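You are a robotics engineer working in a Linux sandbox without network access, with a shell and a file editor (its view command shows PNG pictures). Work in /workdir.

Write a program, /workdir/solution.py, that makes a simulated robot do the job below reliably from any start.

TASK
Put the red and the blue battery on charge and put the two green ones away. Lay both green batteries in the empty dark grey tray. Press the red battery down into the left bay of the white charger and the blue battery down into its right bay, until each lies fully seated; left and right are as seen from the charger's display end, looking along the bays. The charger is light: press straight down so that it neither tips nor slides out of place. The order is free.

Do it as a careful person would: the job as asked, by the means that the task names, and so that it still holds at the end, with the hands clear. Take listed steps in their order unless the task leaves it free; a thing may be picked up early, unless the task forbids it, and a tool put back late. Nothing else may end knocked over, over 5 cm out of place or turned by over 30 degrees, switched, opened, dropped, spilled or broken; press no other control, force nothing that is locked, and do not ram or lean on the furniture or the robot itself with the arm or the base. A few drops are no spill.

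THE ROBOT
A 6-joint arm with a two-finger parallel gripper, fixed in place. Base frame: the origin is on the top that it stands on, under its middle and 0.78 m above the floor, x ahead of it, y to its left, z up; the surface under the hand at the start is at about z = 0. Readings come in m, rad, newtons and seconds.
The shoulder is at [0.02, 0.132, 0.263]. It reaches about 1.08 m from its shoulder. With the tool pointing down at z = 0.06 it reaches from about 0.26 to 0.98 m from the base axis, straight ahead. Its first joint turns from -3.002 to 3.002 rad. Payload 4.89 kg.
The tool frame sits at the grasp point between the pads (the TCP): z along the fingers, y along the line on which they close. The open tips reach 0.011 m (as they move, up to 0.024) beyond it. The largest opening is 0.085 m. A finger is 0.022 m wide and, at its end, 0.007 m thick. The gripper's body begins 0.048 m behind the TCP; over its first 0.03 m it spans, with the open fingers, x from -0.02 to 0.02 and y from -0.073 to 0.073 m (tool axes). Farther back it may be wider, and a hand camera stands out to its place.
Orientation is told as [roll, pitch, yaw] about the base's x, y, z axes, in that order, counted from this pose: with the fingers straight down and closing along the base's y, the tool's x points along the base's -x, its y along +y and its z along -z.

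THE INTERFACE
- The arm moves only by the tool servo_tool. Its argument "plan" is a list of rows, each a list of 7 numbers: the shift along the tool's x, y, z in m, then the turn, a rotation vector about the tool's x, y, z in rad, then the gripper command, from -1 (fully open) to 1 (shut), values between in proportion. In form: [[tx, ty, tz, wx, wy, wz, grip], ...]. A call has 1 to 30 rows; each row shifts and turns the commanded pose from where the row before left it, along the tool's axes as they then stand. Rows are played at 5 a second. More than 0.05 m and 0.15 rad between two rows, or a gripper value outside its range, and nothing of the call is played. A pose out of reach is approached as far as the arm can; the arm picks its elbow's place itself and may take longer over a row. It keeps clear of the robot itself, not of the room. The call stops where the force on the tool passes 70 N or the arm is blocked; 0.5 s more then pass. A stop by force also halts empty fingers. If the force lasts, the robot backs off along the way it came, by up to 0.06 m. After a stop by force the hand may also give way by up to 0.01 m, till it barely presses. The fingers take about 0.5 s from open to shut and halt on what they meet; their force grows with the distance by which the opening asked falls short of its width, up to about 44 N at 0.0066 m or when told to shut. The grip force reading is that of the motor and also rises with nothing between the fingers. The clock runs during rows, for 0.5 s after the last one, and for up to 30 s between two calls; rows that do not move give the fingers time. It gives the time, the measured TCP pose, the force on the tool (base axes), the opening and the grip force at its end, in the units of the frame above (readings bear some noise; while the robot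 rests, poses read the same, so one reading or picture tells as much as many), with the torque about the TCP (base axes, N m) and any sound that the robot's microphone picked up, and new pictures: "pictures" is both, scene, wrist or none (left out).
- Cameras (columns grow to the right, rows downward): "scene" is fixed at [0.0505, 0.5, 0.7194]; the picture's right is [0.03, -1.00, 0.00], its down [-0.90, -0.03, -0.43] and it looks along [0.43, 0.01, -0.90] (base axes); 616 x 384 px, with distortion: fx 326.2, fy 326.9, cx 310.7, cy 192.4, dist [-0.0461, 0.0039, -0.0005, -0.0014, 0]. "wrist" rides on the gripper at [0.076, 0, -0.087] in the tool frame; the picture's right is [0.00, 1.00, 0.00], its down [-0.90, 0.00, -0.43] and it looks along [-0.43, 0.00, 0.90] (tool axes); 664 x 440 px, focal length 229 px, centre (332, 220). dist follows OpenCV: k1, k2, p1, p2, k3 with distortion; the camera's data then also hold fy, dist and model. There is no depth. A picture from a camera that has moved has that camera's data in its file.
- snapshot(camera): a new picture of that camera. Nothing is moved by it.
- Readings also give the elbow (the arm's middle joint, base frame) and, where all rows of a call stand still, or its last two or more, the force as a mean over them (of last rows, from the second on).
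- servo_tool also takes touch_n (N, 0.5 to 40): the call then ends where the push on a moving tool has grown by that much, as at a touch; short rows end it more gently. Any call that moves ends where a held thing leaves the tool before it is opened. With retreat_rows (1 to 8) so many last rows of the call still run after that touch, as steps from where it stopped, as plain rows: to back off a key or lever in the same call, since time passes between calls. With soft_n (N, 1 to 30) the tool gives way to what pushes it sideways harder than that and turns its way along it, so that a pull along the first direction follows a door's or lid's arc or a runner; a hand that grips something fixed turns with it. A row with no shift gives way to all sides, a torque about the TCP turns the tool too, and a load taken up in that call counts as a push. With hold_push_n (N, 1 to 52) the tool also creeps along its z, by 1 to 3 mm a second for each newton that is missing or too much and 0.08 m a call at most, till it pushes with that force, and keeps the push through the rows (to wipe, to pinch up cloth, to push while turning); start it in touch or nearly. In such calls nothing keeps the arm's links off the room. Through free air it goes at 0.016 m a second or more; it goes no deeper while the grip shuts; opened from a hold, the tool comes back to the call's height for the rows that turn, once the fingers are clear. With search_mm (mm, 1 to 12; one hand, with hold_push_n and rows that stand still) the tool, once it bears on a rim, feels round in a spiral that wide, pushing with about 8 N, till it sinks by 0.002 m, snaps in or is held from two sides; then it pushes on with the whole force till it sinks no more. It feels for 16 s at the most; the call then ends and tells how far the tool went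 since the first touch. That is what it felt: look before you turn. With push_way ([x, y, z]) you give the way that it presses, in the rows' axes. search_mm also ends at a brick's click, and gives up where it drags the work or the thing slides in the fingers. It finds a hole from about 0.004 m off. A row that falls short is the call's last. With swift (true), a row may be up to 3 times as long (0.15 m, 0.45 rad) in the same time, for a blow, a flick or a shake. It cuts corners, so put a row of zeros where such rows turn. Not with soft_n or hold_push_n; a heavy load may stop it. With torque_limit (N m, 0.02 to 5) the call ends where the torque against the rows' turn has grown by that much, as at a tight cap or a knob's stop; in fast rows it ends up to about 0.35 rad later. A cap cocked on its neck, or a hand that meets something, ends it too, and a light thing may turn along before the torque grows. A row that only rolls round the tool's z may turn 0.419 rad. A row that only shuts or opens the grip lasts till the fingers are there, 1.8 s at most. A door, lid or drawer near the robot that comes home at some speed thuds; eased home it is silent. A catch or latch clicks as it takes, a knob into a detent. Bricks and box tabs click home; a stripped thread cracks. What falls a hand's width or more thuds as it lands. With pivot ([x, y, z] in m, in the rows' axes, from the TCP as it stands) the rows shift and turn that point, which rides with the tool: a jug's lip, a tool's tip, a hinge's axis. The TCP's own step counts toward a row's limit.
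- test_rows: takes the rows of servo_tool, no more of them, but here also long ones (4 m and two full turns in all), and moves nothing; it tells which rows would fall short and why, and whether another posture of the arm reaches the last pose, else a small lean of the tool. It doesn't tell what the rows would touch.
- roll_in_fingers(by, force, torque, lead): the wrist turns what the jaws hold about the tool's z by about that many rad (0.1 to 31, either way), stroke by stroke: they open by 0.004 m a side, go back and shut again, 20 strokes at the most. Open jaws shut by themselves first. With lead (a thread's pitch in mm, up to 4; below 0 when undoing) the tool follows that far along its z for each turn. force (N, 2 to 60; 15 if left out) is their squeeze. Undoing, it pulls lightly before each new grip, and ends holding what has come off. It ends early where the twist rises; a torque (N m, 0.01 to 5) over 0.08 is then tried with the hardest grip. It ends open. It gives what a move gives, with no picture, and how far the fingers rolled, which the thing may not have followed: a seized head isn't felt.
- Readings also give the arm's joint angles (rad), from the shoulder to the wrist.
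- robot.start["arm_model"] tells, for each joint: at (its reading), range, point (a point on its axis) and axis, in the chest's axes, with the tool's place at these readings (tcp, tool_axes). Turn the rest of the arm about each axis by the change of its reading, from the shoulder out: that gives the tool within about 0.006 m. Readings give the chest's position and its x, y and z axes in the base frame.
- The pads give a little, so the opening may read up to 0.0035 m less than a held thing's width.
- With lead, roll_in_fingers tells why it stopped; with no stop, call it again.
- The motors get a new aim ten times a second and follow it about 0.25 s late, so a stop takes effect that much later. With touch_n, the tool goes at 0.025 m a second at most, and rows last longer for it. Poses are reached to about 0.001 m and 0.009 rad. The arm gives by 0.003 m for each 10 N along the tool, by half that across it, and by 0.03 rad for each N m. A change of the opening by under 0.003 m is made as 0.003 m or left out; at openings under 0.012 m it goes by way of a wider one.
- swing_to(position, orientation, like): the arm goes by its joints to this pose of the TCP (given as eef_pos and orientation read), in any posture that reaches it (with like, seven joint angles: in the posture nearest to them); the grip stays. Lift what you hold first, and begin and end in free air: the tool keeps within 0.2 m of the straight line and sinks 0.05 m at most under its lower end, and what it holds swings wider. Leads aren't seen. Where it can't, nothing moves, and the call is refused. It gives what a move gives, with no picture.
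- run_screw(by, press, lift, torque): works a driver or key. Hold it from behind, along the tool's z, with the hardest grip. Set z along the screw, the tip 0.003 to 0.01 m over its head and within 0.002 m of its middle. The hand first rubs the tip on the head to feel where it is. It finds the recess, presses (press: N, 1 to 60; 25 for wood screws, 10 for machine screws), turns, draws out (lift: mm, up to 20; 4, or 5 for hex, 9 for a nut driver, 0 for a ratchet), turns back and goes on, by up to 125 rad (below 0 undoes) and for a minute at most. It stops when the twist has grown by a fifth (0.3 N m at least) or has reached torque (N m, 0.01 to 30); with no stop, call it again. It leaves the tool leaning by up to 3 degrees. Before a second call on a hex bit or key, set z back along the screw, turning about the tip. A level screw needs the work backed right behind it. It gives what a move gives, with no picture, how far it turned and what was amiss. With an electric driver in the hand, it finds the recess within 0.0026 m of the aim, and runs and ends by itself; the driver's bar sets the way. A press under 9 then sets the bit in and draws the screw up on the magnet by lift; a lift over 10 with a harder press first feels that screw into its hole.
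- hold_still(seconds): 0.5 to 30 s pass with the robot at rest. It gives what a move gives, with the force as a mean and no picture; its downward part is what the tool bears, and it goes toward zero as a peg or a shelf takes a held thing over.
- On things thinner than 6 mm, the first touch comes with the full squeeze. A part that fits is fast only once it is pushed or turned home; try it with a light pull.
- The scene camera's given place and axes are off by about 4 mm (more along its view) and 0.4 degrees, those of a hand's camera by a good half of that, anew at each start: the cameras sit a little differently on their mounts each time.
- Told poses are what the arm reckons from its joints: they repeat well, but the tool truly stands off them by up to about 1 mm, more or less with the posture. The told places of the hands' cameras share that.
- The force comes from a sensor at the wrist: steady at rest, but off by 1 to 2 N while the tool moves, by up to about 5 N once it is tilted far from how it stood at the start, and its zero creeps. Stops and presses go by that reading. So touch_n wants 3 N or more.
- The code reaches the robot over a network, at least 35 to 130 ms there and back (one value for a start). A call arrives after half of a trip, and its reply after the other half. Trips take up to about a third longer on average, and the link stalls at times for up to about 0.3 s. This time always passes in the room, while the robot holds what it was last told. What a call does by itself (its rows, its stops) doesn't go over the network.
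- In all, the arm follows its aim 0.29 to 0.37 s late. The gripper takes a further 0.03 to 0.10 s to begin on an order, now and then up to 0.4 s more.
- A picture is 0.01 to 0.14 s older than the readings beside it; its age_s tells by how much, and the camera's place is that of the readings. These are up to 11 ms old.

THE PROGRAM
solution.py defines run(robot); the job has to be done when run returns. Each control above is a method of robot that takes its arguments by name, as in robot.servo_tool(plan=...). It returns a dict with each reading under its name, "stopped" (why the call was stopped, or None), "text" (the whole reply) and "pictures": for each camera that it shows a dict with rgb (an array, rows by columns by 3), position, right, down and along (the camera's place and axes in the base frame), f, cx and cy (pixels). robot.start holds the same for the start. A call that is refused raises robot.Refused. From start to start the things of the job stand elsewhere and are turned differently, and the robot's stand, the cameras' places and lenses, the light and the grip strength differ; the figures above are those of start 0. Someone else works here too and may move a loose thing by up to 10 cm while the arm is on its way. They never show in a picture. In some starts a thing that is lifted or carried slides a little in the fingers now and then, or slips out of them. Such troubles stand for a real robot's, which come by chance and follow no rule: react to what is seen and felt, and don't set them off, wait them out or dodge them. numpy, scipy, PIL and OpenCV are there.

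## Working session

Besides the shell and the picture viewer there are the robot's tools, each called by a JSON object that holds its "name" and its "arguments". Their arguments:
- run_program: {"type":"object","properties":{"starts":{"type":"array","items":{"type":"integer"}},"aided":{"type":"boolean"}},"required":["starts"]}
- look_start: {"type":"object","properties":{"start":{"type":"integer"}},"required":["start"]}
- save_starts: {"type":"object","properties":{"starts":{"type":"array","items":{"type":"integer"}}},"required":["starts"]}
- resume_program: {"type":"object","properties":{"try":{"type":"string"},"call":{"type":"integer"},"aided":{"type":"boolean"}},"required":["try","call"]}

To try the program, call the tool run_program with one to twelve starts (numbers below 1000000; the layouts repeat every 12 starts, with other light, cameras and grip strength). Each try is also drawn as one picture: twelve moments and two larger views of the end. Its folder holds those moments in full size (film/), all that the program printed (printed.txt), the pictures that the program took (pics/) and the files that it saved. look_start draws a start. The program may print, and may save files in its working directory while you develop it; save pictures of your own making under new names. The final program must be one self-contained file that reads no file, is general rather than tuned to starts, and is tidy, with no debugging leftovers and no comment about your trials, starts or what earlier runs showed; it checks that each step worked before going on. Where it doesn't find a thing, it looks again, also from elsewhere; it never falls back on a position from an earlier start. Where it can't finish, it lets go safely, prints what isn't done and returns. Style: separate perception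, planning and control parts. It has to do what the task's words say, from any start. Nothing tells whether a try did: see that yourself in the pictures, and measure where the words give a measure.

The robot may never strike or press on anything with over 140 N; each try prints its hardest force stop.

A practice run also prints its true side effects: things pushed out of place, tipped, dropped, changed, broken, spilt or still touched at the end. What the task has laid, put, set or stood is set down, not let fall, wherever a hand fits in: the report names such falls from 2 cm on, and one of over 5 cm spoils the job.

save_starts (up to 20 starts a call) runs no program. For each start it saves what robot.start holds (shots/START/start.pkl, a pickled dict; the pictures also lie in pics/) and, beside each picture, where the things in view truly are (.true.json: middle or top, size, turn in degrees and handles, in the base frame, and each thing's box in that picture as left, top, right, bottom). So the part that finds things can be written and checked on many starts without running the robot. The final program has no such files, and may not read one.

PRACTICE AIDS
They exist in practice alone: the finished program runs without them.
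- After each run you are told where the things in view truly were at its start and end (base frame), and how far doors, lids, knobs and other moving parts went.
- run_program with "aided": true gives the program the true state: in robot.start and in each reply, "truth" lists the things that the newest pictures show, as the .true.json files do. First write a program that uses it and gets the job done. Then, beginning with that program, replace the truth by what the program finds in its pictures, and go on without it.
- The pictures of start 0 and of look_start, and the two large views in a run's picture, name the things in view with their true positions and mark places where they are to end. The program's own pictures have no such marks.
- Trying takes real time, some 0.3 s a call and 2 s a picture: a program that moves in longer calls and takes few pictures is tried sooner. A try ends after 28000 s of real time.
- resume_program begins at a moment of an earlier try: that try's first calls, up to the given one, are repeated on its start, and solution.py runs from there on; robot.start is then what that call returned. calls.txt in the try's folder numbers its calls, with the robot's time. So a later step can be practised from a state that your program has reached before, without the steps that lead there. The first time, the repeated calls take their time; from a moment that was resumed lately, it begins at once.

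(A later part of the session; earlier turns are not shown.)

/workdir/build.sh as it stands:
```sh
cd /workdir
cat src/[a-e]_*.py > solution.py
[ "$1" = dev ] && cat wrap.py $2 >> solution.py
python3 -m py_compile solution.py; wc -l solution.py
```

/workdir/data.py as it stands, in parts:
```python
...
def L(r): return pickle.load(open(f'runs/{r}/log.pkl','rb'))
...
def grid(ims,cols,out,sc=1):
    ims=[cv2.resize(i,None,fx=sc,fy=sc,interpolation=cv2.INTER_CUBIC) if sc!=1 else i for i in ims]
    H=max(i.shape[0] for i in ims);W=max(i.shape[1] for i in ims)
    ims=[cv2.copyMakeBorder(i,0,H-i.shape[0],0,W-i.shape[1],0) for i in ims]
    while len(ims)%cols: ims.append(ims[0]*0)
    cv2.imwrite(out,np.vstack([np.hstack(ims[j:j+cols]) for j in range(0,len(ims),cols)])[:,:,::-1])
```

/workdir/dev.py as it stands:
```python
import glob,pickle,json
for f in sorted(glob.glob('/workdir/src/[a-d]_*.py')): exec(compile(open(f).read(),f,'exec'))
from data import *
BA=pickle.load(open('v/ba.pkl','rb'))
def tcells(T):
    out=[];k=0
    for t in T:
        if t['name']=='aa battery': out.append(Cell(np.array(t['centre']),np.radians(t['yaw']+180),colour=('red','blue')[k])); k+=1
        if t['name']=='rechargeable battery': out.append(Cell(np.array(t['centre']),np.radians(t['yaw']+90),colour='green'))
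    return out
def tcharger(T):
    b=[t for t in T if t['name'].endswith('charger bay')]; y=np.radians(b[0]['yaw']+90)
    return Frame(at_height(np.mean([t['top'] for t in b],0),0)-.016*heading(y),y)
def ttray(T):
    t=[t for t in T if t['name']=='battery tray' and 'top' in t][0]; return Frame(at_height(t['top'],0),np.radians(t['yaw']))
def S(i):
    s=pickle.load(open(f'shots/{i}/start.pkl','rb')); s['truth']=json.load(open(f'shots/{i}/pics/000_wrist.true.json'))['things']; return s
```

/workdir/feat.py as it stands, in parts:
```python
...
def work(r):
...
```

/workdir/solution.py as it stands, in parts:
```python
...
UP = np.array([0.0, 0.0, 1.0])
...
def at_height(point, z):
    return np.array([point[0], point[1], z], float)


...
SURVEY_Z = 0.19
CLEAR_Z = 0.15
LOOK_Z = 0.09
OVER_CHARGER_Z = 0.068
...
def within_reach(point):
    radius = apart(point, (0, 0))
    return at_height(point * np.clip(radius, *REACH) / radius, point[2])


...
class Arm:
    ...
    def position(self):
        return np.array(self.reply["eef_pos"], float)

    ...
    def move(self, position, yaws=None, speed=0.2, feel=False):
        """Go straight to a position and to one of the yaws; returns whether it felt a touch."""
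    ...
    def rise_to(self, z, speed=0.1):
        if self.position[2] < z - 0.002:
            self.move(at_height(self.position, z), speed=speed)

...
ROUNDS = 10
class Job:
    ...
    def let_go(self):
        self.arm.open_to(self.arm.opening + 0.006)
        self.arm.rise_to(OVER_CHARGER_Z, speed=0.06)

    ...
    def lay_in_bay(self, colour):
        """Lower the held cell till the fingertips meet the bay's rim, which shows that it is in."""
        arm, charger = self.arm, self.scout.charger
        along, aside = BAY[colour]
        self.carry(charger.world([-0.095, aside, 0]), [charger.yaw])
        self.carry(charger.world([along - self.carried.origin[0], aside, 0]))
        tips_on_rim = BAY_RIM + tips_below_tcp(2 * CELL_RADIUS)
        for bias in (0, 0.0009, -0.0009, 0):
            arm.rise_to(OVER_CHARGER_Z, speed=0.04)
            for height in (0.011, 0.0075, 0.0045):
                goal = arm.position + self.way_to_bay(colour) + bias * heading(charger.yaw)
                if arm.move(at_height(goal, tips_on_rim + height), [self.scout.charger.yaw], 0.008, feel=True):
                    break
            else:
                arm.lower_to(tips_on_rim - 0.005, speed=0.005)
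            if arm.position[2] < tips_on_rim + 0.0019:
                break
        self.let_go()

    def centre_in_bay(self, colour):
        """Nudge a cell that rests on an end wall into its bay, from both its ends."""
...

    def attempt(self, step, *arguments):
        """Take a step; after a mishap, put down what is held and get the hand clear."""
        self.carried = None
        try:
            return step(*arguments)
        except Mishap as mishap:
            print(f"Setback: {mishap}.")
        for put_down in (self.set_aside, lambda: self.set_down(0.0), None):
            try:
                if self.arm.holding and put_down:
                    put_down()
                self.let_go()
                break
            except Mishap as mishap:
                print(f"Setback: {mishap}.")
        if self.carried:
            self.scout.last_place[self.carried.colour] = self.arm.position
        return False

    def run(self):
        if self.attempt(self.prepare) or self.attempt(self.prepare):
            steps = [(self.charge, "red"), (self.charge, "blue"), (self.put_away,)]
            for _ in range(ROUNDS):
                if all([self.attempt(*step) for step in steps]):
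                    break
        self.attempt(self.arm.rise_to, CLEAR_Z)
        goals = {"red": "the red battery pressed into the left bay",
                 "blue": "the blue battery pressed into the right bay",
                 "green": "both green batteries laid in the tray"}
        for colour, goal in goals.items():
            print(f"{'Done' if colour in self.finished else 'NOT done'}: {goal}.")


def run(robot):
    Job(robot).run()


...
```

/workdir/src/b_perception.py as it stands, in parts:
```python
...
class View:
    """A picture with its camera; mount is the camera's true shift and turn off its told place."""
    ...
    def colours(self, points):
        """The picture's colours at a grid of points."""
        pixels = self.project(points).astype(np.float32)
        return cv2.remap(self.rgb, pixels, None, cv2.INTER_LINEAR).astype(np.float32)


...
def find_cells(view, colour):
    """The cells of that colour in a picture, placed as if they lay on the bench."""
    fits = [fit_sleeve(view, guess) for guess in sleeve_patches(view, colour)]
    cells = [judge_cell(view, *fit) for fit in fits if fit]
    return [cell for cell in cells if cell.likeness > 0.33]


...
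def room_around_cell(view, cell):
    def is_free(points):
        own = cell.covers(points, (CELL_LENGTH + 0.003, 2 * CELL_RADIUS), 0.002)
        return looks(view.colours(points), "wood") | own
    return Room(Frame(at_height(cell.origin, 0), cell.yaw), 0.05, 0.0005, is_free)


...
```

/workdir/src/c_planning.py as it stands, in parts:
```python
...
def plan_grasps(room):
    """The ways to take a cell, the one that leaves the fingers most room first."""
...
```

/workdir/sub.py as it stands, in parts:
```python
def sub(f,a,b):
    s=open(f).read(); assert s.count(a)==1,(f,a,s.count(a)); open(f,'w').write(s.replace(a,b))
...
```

```bash
cd /workdir && cat > track.py <<'E'
import pickle,sys,numpy as np
run=sys.argv[1]; pat=sys.argv[2]
log=pickle.load(open(f'runs/{run}/log.pkl','rb'))
last={}
for i,(st,l) in enumerate(log):
    T=l.get('truth')
    if not T: continue
    if isinstance(T,dict): T=T.get('things',T)
    cur=[(t['name'],tuple(t.get('centre',t.get('top',()))),t.get('yaw')) for t in T if pat in t['name']]
    for c in cur:
        if c not in last:
            last[c]=i; print(i,st,c,l['eef_pos'],l['orientation'][2],l['opening'])
E
python3 track.py 021_start16 cassette; echo; python3 track.py 021_start12 charger; grep -n "put_away" -A3 runs/021_start17/trace.txt | tail -20; tail -40 runs/021_start17/trace.txt
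```

```text
0 start ('demo cassette', (0.491, 0.272, 0.005), -122.0) [0.1928, 0.4535, 0.283] 0.0 0.0851
2 prepare/find_work_area ('drums cassette', (0.585, 0.243, 0.005), -144.0) [0.4745, 0.5343, 0.19] 0.712 0.0851
5 prepare/calibrate/locate_charger ('choir cassette', (0.596, 0.136, 0.005), -114.0) [0.7634, 0.3772, 0.0901] 0.714 0.0851
5 prepare/calibrate/locate_charger ('cassette recorder', (0.46, 0.078, 0.025), -135.0) [0.7634, 0.3772, 0.0901] 0.714 0.0851
20 prepare/calibrate ('cassette lid', (0.449, 0.088, 0.052), None) [0.6881, 0.3646, 0.0705] -1.288 0.0851
89 charge/pick/take ('demo cassette', (0.496, 0.276, 0.005), -122.0) [0.5299, 0.3348, 0.0272] 2.393 0.0139

0 start ('left charger bay', (0.286, 0.748, 0.02), -90.0) [-0.1051, 0.6321, 0.3262] 0.0 0.0852
0 start ('right charger bay', (0.286, 0.712, 0.02), -90.0) [-0.1051, 0.6321, 0.3262] 0.0 0.0852
2 prepare/find_work_area ('battery charger', (0.27, 0.73, 0.014), -90.0) [0.0396, 0.7218, 0.1908] -0.686 0.0852
8 prepare/calibrate/locate_charger ('charger lead', (0.375, 0.922, 0.003), None) [0.2852, 0.8037, 0.09] 1.41 0.0852
104 charge/lay_in_bay/let_go ('left charger bay', (0.286, 0.75, 0.02), -89.0) [0.2852, 0.7119, 0.0529] 0.002 0.0196
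104 charge/lay_in_bay/let_go ('right charger bay', (0.286, 0.714, 0.02), -89.0) [0.2852, 0.7119, 0.0529] 0.002 0.0196
104 charge/lay_in_bay/let_go ('battery charger', (0.27, 0.731, 0.014), -89.0) [0.2852, 0.7119, 0.0529] 0.002 0.0196
104 charge/lay_in_bay/let_go ('charger lead', (0.375, 0.923, 0.003), None) [0.2852, 0.7119, 0.0529] 0.002 0.0196
115 charge/press_home/press ('right charger bay', (0.287, 0.714, 0.02), -89.0) [0.2872, 0.7139, 0.0584] 0.002 0.0
177:> put_away ()
178- > locate_tray ()
179-  #118 t175 [0.2865, 0.7122, 0.0897] [0.002, -0.005, -0.007] F [0.2, -0.2, 0.0] op 0.0  
180-  #119 t176 [0.2865, 0.7123, 0.0895] [0.002, -0.005, -0.007] F [0.2, 0.0, 0.0] op 0.0853  
--
306:< put_away False
307-> charge (red)
308- > locate_charger ()
309-  #205 t303 [0.1873, 0.8742, 0.0896] [-0.003, 0.004, -3.14] F [-0.1, 0.5, 0.1] op 0.0  
--
324:> put_away ()
325- > locate_tray ()
326-  #214 t313 [0.1954, 0.7297, 0.0899] [-0.002, 0.004, -3.14] F [0.0, -0.3, -0.3] op 0.0853  
327-  #215 t315 [0.1097, 0.8509, 0.09] [-0.002, 0.004, -3.14] F [0.4, -0.6, -0.2] op 0.0853  
--
331:< put_away True
332-#218 t318 [0.1102, 0.8513, 0.15] [-0.003, 0.004, -3.14] F [0.2, 0.1, -0.1] op 0.0853  
  > feel_top ([0.1871 0.875  0.0103], (3.1416, 6.2832), 0.0030)
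   #196 t290 [0.1854, 0.8255, 0.0906] [-0.004, 0.004, -3.14] F [0.1, 0.3, -0.3] op 0.0  
   #197 t291 [0.1875, 0.8746, 0.0896] [-0.002, 0.004, -3.14] F [0.4, 0.1, 0.4] op 0.0  
   #198 t292 [0.1871, 0.8746, 0.0892] [-0.004, 0.004, -3.14] F [0.0, 0.1, 0.2] op 0.0  
   #199 t294 [0.187, 0.8747, 0.0533] [-0.002, 0.004, -3.14] F [0.2, 0.2, 0.3] op 0.0  
   #200 t297 [0.1871, 0.875, 0.0409] [-0.002, 0.004, -3.14] F [-0.1, 0.6, 1.0] op 0.0  stopped in row 11: the force on the tool changed b
  < feel_top -0.0006
  > press (9.0000)
   #201 t298 [0.1872, 0.875, 0.0406] [-0.005, 0.002, -3.14] F [-1.6, 0.1, 5.3] op 0.0  
   #202 t300 [0.1873, 0.8754, 0.0405] [-0.007, 0.004, -3.14] F [-0.5, -0.9, 8.8] op 0.0  
   #203 t300 [0.1874, 0.8753, 0.0404] [-0.007, 0.004, -3.14] F [-0.6, -0.4, 10.5] op 0.0  
   #204 t302 [0.1875, 0.8749, 0.0408] [-0.003, 0.004, -3.14] F [0.1, 0.3, 1.2] op 0.0  
  < press 0.0404
< put_away False
> charge (red)
 > locate_charger ()
  #205 t303 [0.1873, 0.8742, 0.0896] [-0.003, 0.004, -3.14] F [-0.1, 0.5, 0.1] op 0.0  
  #206 t304 [0.1873, 0.8743, 0.0896] [-0.002, 0.004, -3.14] F [0.1, 0.1, 0.3] op 0.0853  
  #207 t306 [0.1951, 0.73, 0.0899] [-0.005, 0.004, -3.141] F [0.1, 0.5, -0.3] op 0.0853  
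  #208 t307 [0.1944, 0.7305, 0.0899] [-0.002, 0.004, -3.14] F [0.2, 0.2, -0.4] op 0.0853 PIC 
  #209 t308 [0.1944, 0.7305, 0.0899] [-0.002, 0.004, -3.14] F [0.2, 0.1, -0.4] op 0.0853 PIC 
 < locate_charger view
< charge True
> charge (blue)
 > locate_charger ()
  #210 t309 [0.1944, 0.7305, 0.0899] [-0.002, 0.004, -3.14] F [0.4, 0.2, -0.3] op 0.0853  
  #211 t310 [0.1954, 0.7297, 0.0899] [-0.003, 0.004, -3.14] F [0.1, 0.1, -0.2] op 0.0853  
  #212 t311 [0.1954, 0.7297, 0.0899] [-0.002, 0.004, -3.14] F [0.0, -0.2, -0.5] op 0.0853 PIC 
  #213 t312 [0.1954, 0.7297, 0.0899] [-0.002, 0.004, -3.14] F [-0.3, 0.1, -0.3] op 0.0853 PIC 
 < locate_charger view
< charge True
> put_away ()
 > locate_tray ()
  #214 t313 [0.1954, 0.7297, 0.0899] [-0.002, 0.004, -3.14] F [0.0, -0.3, -0.3] op 0.0853  
  #215 t315 [0.1097, 0.8509, 0.09] [-0.002, 0.004, -3.14] F [0.4, -0.6, -0.2] op 0.0853  
  #216 t316 [0.1098, 0.8508, 0.0899] [-0.003, 0.004, -3.141] F [0.2, -0.2, -0.4] op 0.0853 PIC 
  #217 t317 [0.1099, 0.8508, 0.0899] [-0.003, 0.004, -3.141] F [0.2, -0.3, -0.4] op 0.0853 PIC 
 < locate_tray view
< put_away True
#218 t318 [0.1102, 0.8513, 0.15] [-0.003, 0.004, -3.14] F [0.2, 0.1, -0.1] op 0.0853  
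```

View /workdir/runs/021_start17/film.png

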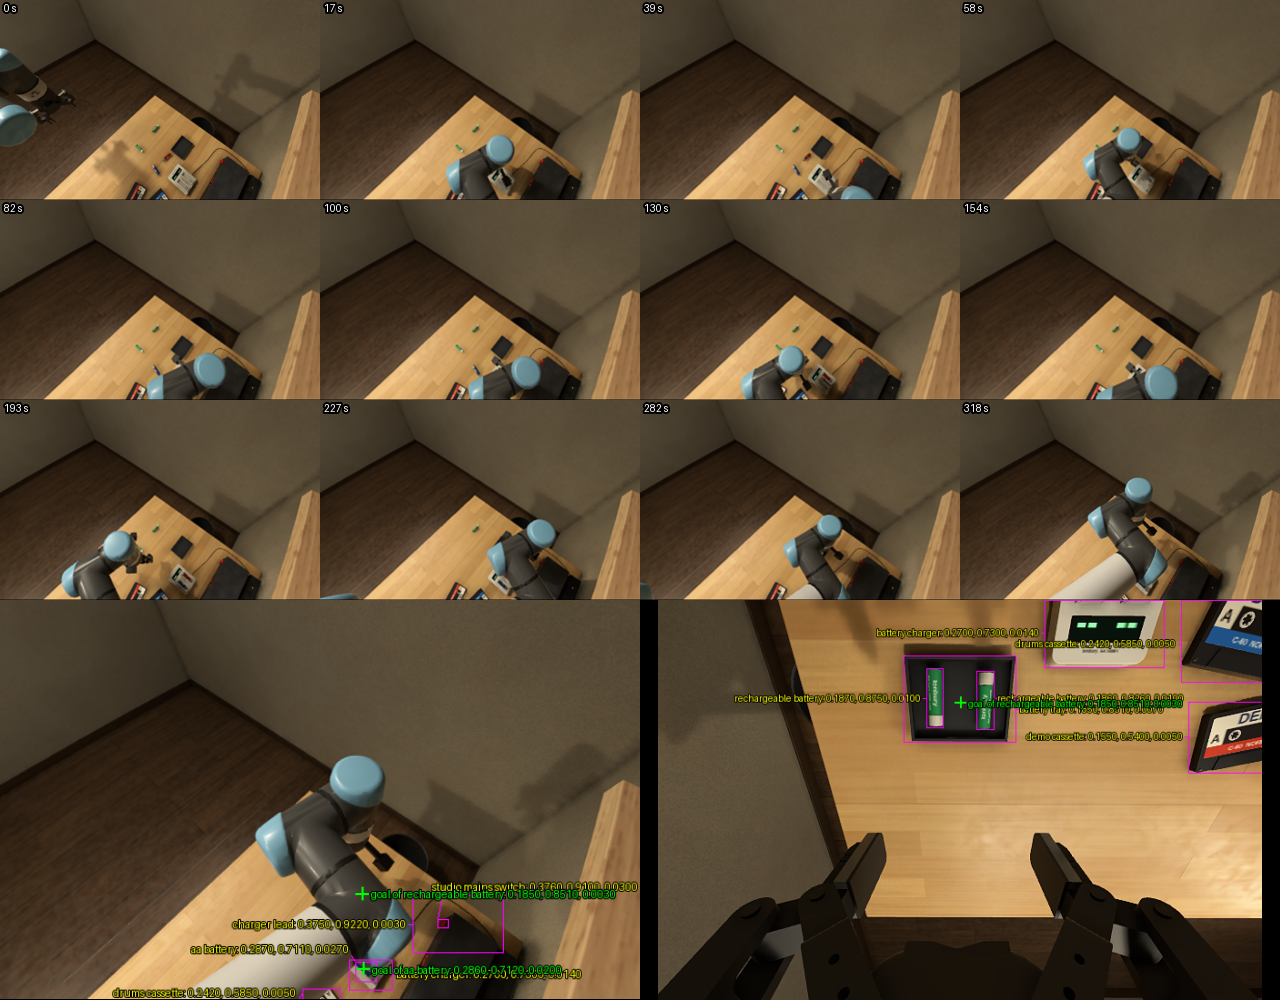

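```bash
cd /workdir && grep -n "#7[0-9] \|#8[0-9] \|#9[0-2] " -B1 runs/021_start16/trace.txt | cut -c1-200 | head -70; echo; grep -n "#9[0-9] \|#10[0-6] " runs/021_start12/trace.txt | cut -c1-200; python3 track.py 021_start16 "aa battery" | head
```

```text
100-   #69 t101 [0.7331, 0.3265, 0.0573] [0.004, -0.002, -0.785] F [-2.0, -0.4, 22.1] op 0.0  
101:   #70 t102 [0.733, 0.3265, 0.0573] [0.007, -0.004, -0.786] F [-1.3, -0.8, 27.3] op 0.0  
102:   #71 t104 [0.7325, 0.3264, 0.058] [-0.002, 0.0, -0.787] F [0.3, 0.8, 0.8] op 0.0  
--
106- > locate_charger ()
107:  #72 t105 [0.7322, 0.3262, 0.0903] [-0.002, 0.0, -0.787] F [0.7, 0.3, -0.2] op 0.0  
108:  #73 t107 [0.7323, 0.3262, 0.09] [-0.002, 0.0, -0.787] F [0.4, 0.1, -0.1] op 0.0851  
109:  #74 t108 [0.7623, 0.2702, 0.0904] [0.0, 0.002, -0.787] F [0.5, 0.4, -0.1] op 0.0851  
110:  #75 t109 [0.762, 0.2704, 0.0904] [-0.002, 0.0, -0.787] F [0.2, 0.6, -0.1] op 0.0851 PIC 
111:  #76 t110 [0.762, 0.2704, 0.0904] [-0.002, 0.0, -0.787] F [0.2, 0.7, -0.1] op 0.0851 PIC 
--
114-  > locate_cell (blue)
115:   #77 t111 [0.762, 0.2704, 0.0904] [-0.002, 0.0, -0.787] F [0.4, 0.7, 0.0] op 0.0851  
116:   #78 t113 [0.5817, 0.4355, 0.19] [-0.002, -0.002, -1.606] F [0.0, -0.3, 0.1] op 0.0851  
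117:   #79 t114 [0.5821, 0.435, 0.1897] [-0.003, 0.0, -1.604] F [0.0, -0.3, -0.1] op 0.0851 PIC 
118:   #80 t115 [0.5821, 0.435, 0.1897] [-0.004, 0.0, -1.602] F [0.2, -0.2, 0.2] op 0.0851  
119:   #81 t117 [0.5329, 0.2506, 0.0901] [-0.004, 0.002, -1.604] F [-0.2, 0.5, -0.1] op 0.0851  
120:   #82 t118 [0.5329, 0.2507, 0.09] [-0.004, 0.0, -1.602] F [-0.1, 0.4, 0.0] op 0.0851 PIC 
121:   #83 t118 [0.5329, 0.2507, 0.0901] [-0.004, 0.0, -1.602] F [-0.3, 0.4, -0.2] op 0.0851 PIC 
--
123-  > take (blue([0.5361 0.3279 0.0073] 137 L0.97), Grasp(offset=array([ 0.01  , -0.0015,  0.    ]), by_ends=False, opening=0.025500000000000002, merit=0.0032199999999999998))
124:   #84 t125 [0.5301, 0.3358, 0.0899] [0.0, -0.005, 2.396] F [-0.2, -0.8, -0.1] op 0.0851  
125:   #85 t127 [0.5301, 0.3356, 0.09] [0.0, -0.005, 2.393] F [-0.2, -0.8, -0.1] op 0.0261  
126:   #86 t129 [0.5294, 0.3363, 0.0571] [0.0, -0.005, 2.393] F [0.3, 0.1, -0.2] op 0.0261  
127:   #87 t130 [0.5294, 0.3363, 0.0571] [0.0, -0.005, 2.393] F [0.3, 0.0, -0.4] op 0.0261 PIC 
128:   #88 t132 [0.5296, 0.3356, 0.027] [0.0, -0.005, 2.393] F [-0.6, 0.2, 1.4] op 0.0261  
129:   #89 t133 [0.5299, 0.3348, 0.0272] [0.002, -0.005, 2.393] F [-0.3, 0.6, 1.6] op 0.0139  
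130:   #90 t134 [0.5294, 0.3355, 0.0468] [0.0, -0.005, 2.393] F [0.1, 0.2, -0.5] op 0.0139  
--
133-  > carry ([ 0.6284  0.3789 -0.    ], (-0.7846))
134:   #91 t135 [0.5297, 0.3355, 0.0558] [0.0, -0.005, 2.393] F [0.3, 0.2, -0.4] op 0.0139  
135:   #92 t141 [0.6282, 0.3786, 0.0559] [0.0, 0.002, -0.784] F [0.1, 0.0, -0.3] op 0.0139  

130:   #90 t130 [0.1668, 0.629, 0.027] [0.005, 0.005, 2.437] F [-0.3, -0.4, 0.1] op 0.0284  
131:   #91 t131 [0.1668, 0.6289, 0.0269] [0.005, 0.005, 2.437] F [0.0, -0.3, 0.2] op 0.014  
132:   #92 t132 [0.1667, 0.6287, 0.0468] [0.005, 0.005, 2.437] F [-0.3, -0.6, -0.7] op 0.014  
136:   #93 t133 [0.1671, 0.6296, 0.0564] [0.005, 0.005, 2.437] F [-0.5, 0.0, -0.6] op 0.014  
137:   #94 t138 [0.1755, 0.7116, 0.0555] [-0.009, 0.003, 0.002] F [-1.0, -0.5, -0.3] op 0.014  
139:   #95 t139 [0.1758, 0.7121, 0.0679] [-0.009, 0.003, 0.002] F [0.0, -0.5, -0.8] op 0.014  
140:   #96 t141 [0.2873, 0.712, 0.068] [-0.009, 0.003, 0.002] F [-0.7, 0.0, 0.2] op 0.014  
142:   #97 t142 [0.2872, 0.7121, 0.0681] [-0.009, 0.002, 0.002] F [-0.8, -0.2, 0.2] op 0.014 PIC 
144:  #98 t143 [0.2852, 0.7129, 0.0637] [-0.009, 0.002, 0.002] F [0.1, 0.0, 0.3] op 0.014  
146:   #99 t144 [0.2853, 0.7129, 0.0637] [-0.009, 0.003, 0.002] F [0.0, 0.0, -0.1] op 0.014 PIC 
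148:  #100 t146 [0.2851, 0.7122, 0.0598] [-0.009, 0.002, 0.002] F [-0.3, -0.2, 0.1] op 0.014  
150:   #101 t146 [0.285, 0.7121, 0.0598] [-0.009, 0.002, 0.002] F [-0.2, 0.0, 0.0] op 0.014 PIC 
152:  #102 t148 [0.2851, 0.7122, 0.0564] [-0.009, 0.003, 0.002] F [-1.0, 0.0, 0.0] op 0.014  
153:  #103 t150 [0.2852, 0.7119, 0.0529] [-0.009, 0.003, 0.002] F [-0.6, 0.7, 1.3] op 0.014  stopped in row 9: the force on the tool changed by
155:   #104 t151 [0.2852, 0.7119, 0.0529] [-0.009, 0.002, 0.002] F [-0.8, 0.6, 0.5] op 0.0196  
156:   #105 t152 [0.2852, 0.7119, 0.0679] [-0.009, 0.003, 0.002] F [-0.2, -0.2, -0.5] op 0.02  
159:   #106 t154 [0.2852, 0.7118, 0.09] [-0.009, 0.002, 0.002] F [-0.1, -0.1, -0.6] op 0.02  
0 start ('aa battery', (0.599, 0.408, 0.007), -4.0) [0.1928, 0.4535, 0.283] 0.0 0.0851
0 start ('aa battery', (0.535, 0.329, 0.007), -43.0) [0.1928, 0.4535, 0.283] 0.0 0.0851
42 charge/pick/take ('aa battery', (0.599, 0.407, 0.007), -4.0) [0.5997, 0.407, 0.0266] 3.063 0.0139
43 charge/pick/take ('aa battery', (0.599, 0.407, 0.027), -4.0) [0.5996, 0.4072, 0.0466] 3.063 0.0139
44 charge/lay_in_bay/carry ('aa battery', (0.599, 0.407, 0.037), -4.0) [0.5997, 0.4072, 0.0561] 3.063 0.0139
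45 charge/lay_in_bay/carry ('aa battery', (0.654, 0.405, 0.036), 135.0) [0.654, 0.4048, 0.0552] -0.789 0.0139
46 charge/lay_in_bay/carry ('aa battery', (0.654, 0.405, 0.049), 135.0) [0.6538, 0.4047, 0.0689] -0.786 0.0139
47 charge/lay_in_bay/carry ('aa battery', (0.733, 0.325, 0.048), 135.0) [0.7326, 0.3251, 0.0678] -0.786 0.0139
49 charge/lay_in_bay ('aa battery', (0.732, 0.326, 0.044), 135.0) [0.7323, 0.3264, 0.0636] -0.786 0.0139
51 charge/lay_in_bay ('aa battery', (0.731, 0.327, 0.04), 135.0) [0.7309, 0.3271, 0.059] -0.786 0.0139
```

```bash
cd /workdir && cat data.py; ls runs/021_start16/pics | head -80 | tr '\n' ' '
```

```text
import pickle,numpy as np,cv2,functools
@functools.lru_cache(None)
def L(r): return pickle.load(open(f'runs/{r}/log.pkl','rb'))
def shots(r,tags): return [l for t,l in L(r) if t in tags and 'wrist' in l.get('pictures',{})]
def grid(ims,cols,out,sc=1):
    ims=[cv2.resize(i,None,fx=sc,fy=sc,interpolation=cv2.INTER_CUBIC) if sc!=1 else i for i in ims]
    H=max(i.shape[0] for i in ims);W=max(i.shape[1] for i in ims)
    ims=[cv2.copyMakeBorder(i,0,H-i.shape[0],0,W-i.shape[1],0) for i in ims]
    while len(ims)%cols: ims.append(ims[0]*0)
    cv2.imwrite(out,np.vstack([np.hstack(ims[j:j+cols]) for j in range(0,len(ims),cols)])[:,:,::-1])
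000_scene.json 000_scene.png 000_wrist.json 000_wrist.png 003_wrist.json 003_wrist.png 007_wrist.json 007_wrist.png 008_wrist.json 008_wrist.png 012_wrist.json 012_wrist.png 016_wrist.json 016_wrist.png 021_wrist.json 021_wrist.png 025_wrist.json 025_wrist.png 028_wrist.json 028_wrist.png 033_wrist.json 033_wrist.png 034_wrist.json 034_wrist.png 038_wrist.json 038_wrist.png 041_wrist.json 041_wrist.png 042_wrist.json 042_wrist.png 050_wrist.json 050_wrist.png 060_wrist.json 060_wrist.png 063_wrist.json 063_wrist.png 065_wrist.json 065_wrist.png 075_wrist.json 075_wrist.png 076_wrist.json 076_wrist.png 093_wrist.json 093_wrist.png 094_wrist.json 094_wrist.png 098_wrist.json 098_wrist.png 102_wrist.json 102_wrist.png 103_wrist.json 103_wrist.png 108_wrist.json 108_wrist.png 118_wrist.json 118_wrist.png 120_wrist.json 120_wrist.png 123_wrist.json 123_wrist.png 132_wrist.json 132_wrist.png 133_wrist.json 133_wrist.png 149_wrist.json 149_wrist.png 152_wrist.json 152_wrist.png 153_wrist.json 153_wrist.png 157_wrist.json 157_wrist.png 160_wrist.json 160_wrist.png 161_wrist.json 161_wrist.png 166_wrist.json 166_wrist.png 174_wrist.json 174_wrist.png 
```

```bash
cd /workdir && cat > t.py <<'E'
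from dev import *
log=L('021_start16')
ims=[log[i][1]['pictures']['wrist']['rgb'] for i in (83,87)]
m=log[0][1].get('mount'); print(m)
v=View(log[83][1]['pictures']['wrist'],m,log[83][1]['opening'])
c=find_cells(v,'blue'); print([(x.origin,x.yaw,x.likeness) for x in c])
c=max(c,key=lambda x:x.likeness)
room=room_around_cell(v,c)
rgb=v.colours(room.points).astype(np.uint8)
d=room.distance
vis=np.dstack([(d<0)*255,np.clip(d*10000,0,255),0*d]).astype(np.uint8)
for g in plan_grasps(room): print(g)
grid(ims+[cv2.resize(rgb,None,fx=2,fy=2),cv2.resize(vis,None,fx=2,fy=2)],2,'v/s16.png')
E
python3 t.py
```

```text
[ 0.00156886 -0.00206165 -0.00693583 -0.0051978   0.00459723 -0.00300346]
[(array([0.53614877, 0.32794338, 0.00725   ]), 2.3976711427859216, np.float64(0.9666666666666667))]
Grasp(offset=array([ 0.01  , -0.0015,  0.    ]), by_ends=False, opening=0.025500000000000002, merit=0.0032199999999999998)
Grasp(offset=array([ 0.    , -0.0015,  0.    ]), by_ends=False, opening=0.025500000000000002, merit=np.float32(0.0029169))
Grasp(offset=array([ 0.02  , -0.0015,  0.    ]), by_ends=False, opening=0.025500000000000002, merit=0.0022199999999999998)
Grasp(offset=array([0., 0., 0.]), by_ends=True, opening=0.0645, merit=0.0012799999999999999)
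Grasp(offset=array([-0.01  , -0.0025,  0.    ]), by_ends=False, opening=0.0235, merit=0.00118)
Grasp(offset=array([ 0.   , -0.006,  0.   ]), by_ends=True, opening=0.0645, merit=0.00068)
Grasp(offset=array([0.   , 0.006, 0.   ]), by_ends=True, opening=0.0645, merit=0.00068)
Grasp(offset=array([-0.02  , -0.0025,  0.    ]), by_ends=False, opening=0.0235, merit=0.00018000000000000004)
```

View /workdir/v/s16.png

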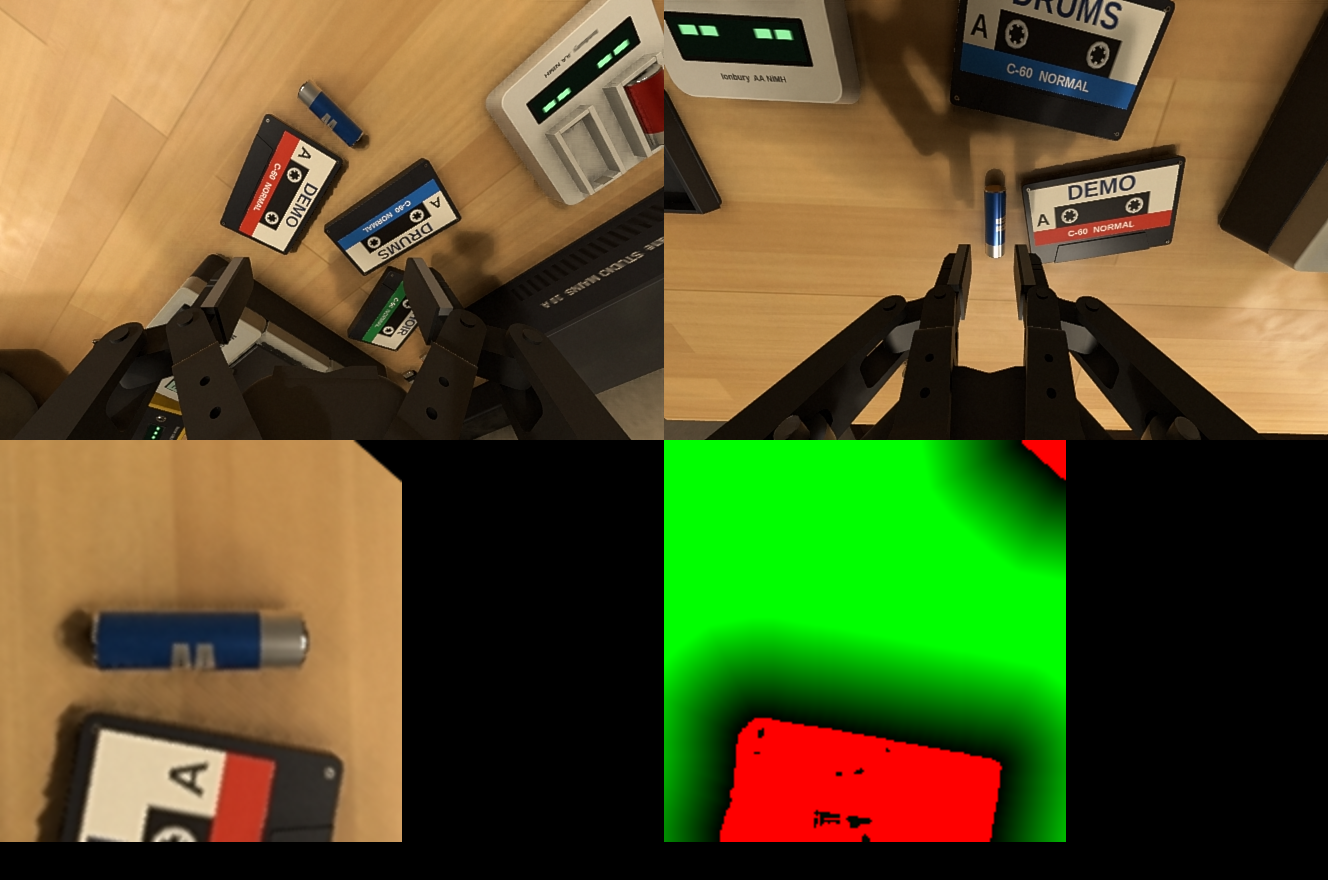

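```bash
cd /workdir && cat sub.py && cp -r src src_021 && cat > t.py <<'E'
from sub import *
sub(E,'''            if arm.position[2] < tips_on_rim + 0.0019:
                break
        self.let_go()
''','''            if arm.position[2] < tips_on_rim + 0.0019:
                break
        arm.move(arm.position + 0.0007 * UP)  # off the rim, so that the tips don't drag the charger
        self.let_go()
''')
s=open(E).read()
i=s.index('    def run(self):'); j=s.index('def run(robot):')
s=s[:i]+'''    def run(self):
        goals = {"the red battery pressed into the left bay": (self.charge, "red"),
                 "the blue battery pressed into the right bay": (self.charge, "blue"),
                 "both green batteries laid in the tray": (self.put_away,)}
        pending = list(goals)
        if self.attempt(self.prepare) or self.attempt(self.prepare):
            for _ in range(ROUNDS):
                pending = [goal for goal, step in goals.items() if not self.attempt(*step)]
                if not pending:
                    break
        self.attempt(self.withdraw)
        for goal in goals:
            print(f"{'NOT done' if goal in pending else 'Done'}: {goal}.")


'''+s[j:]
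s=s.replace('''    def attempt(self, step, *arguments):''','''    def withdraw(self):
        """Leave the open hand high above the work."""
        self.arm.rise_to(SURVEY_Z)
        if self.scout.tray:
            between = (self.scout.tray.origin + self.scout.charger.origin) / 2
            self.arm.move(within_reach(at_height(between, SURVEY_Z)))

    def attempt(self, step, *arguments):''')
open(E,'w').write(s)
sub(C,'CLEAR_Z = 0.15\n','')
E
python3 t.py && sh build.sh && awk 'length>115{print FILENAME": "FNR": "length}' solution.py; python3 -m pyflakes solution.py 2>&1 | head; python3 - <<'E'
import ast,re
src=open('/workdir/solution.py').read()
t=ast.parse(src)
names=set()
for n in ast.walk(t):
    if isinstance(n,(ast.FunctionDef,ast.ClassDef)): names.add(n.name)
    if isinstance(n,ast.Name) and isinstance(n.ctx,ast.Store): names.add(n.id)
    if isinstance(n,ast.Attribute) and isinstance(n.ctx,ast.Store): names.add(n.attr)
    if isinstance(n,ast.alias): names.add(n.asname or n.name)
for n in sorted(names):
    if len(re.findall(r'\b'+re.escape(n)+r'\b',src))<2: print('unused',n)
print(re.findall(r'truth|open\(|pickle|debug|trial',src))
E
```

```text
def sub(f,a,b):
    s=open(f).read(); assert s.count(a)==1,(f,a,s.count(a)); open(f,'w').write(s.replace(a,b))
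def between(f,a,b,new):
    s=open(f).read(); i=s.index(a); j=s.index(b,i); open(f,'w').write(s[:i]+new+s[j:])
A,B,C,D,E=['src/'+x+'.py' for x in 'a_head b_perception c_planning d_control e_job'.split()]
1179 solution.py
python3.13: No module named pyflakes
[]
```

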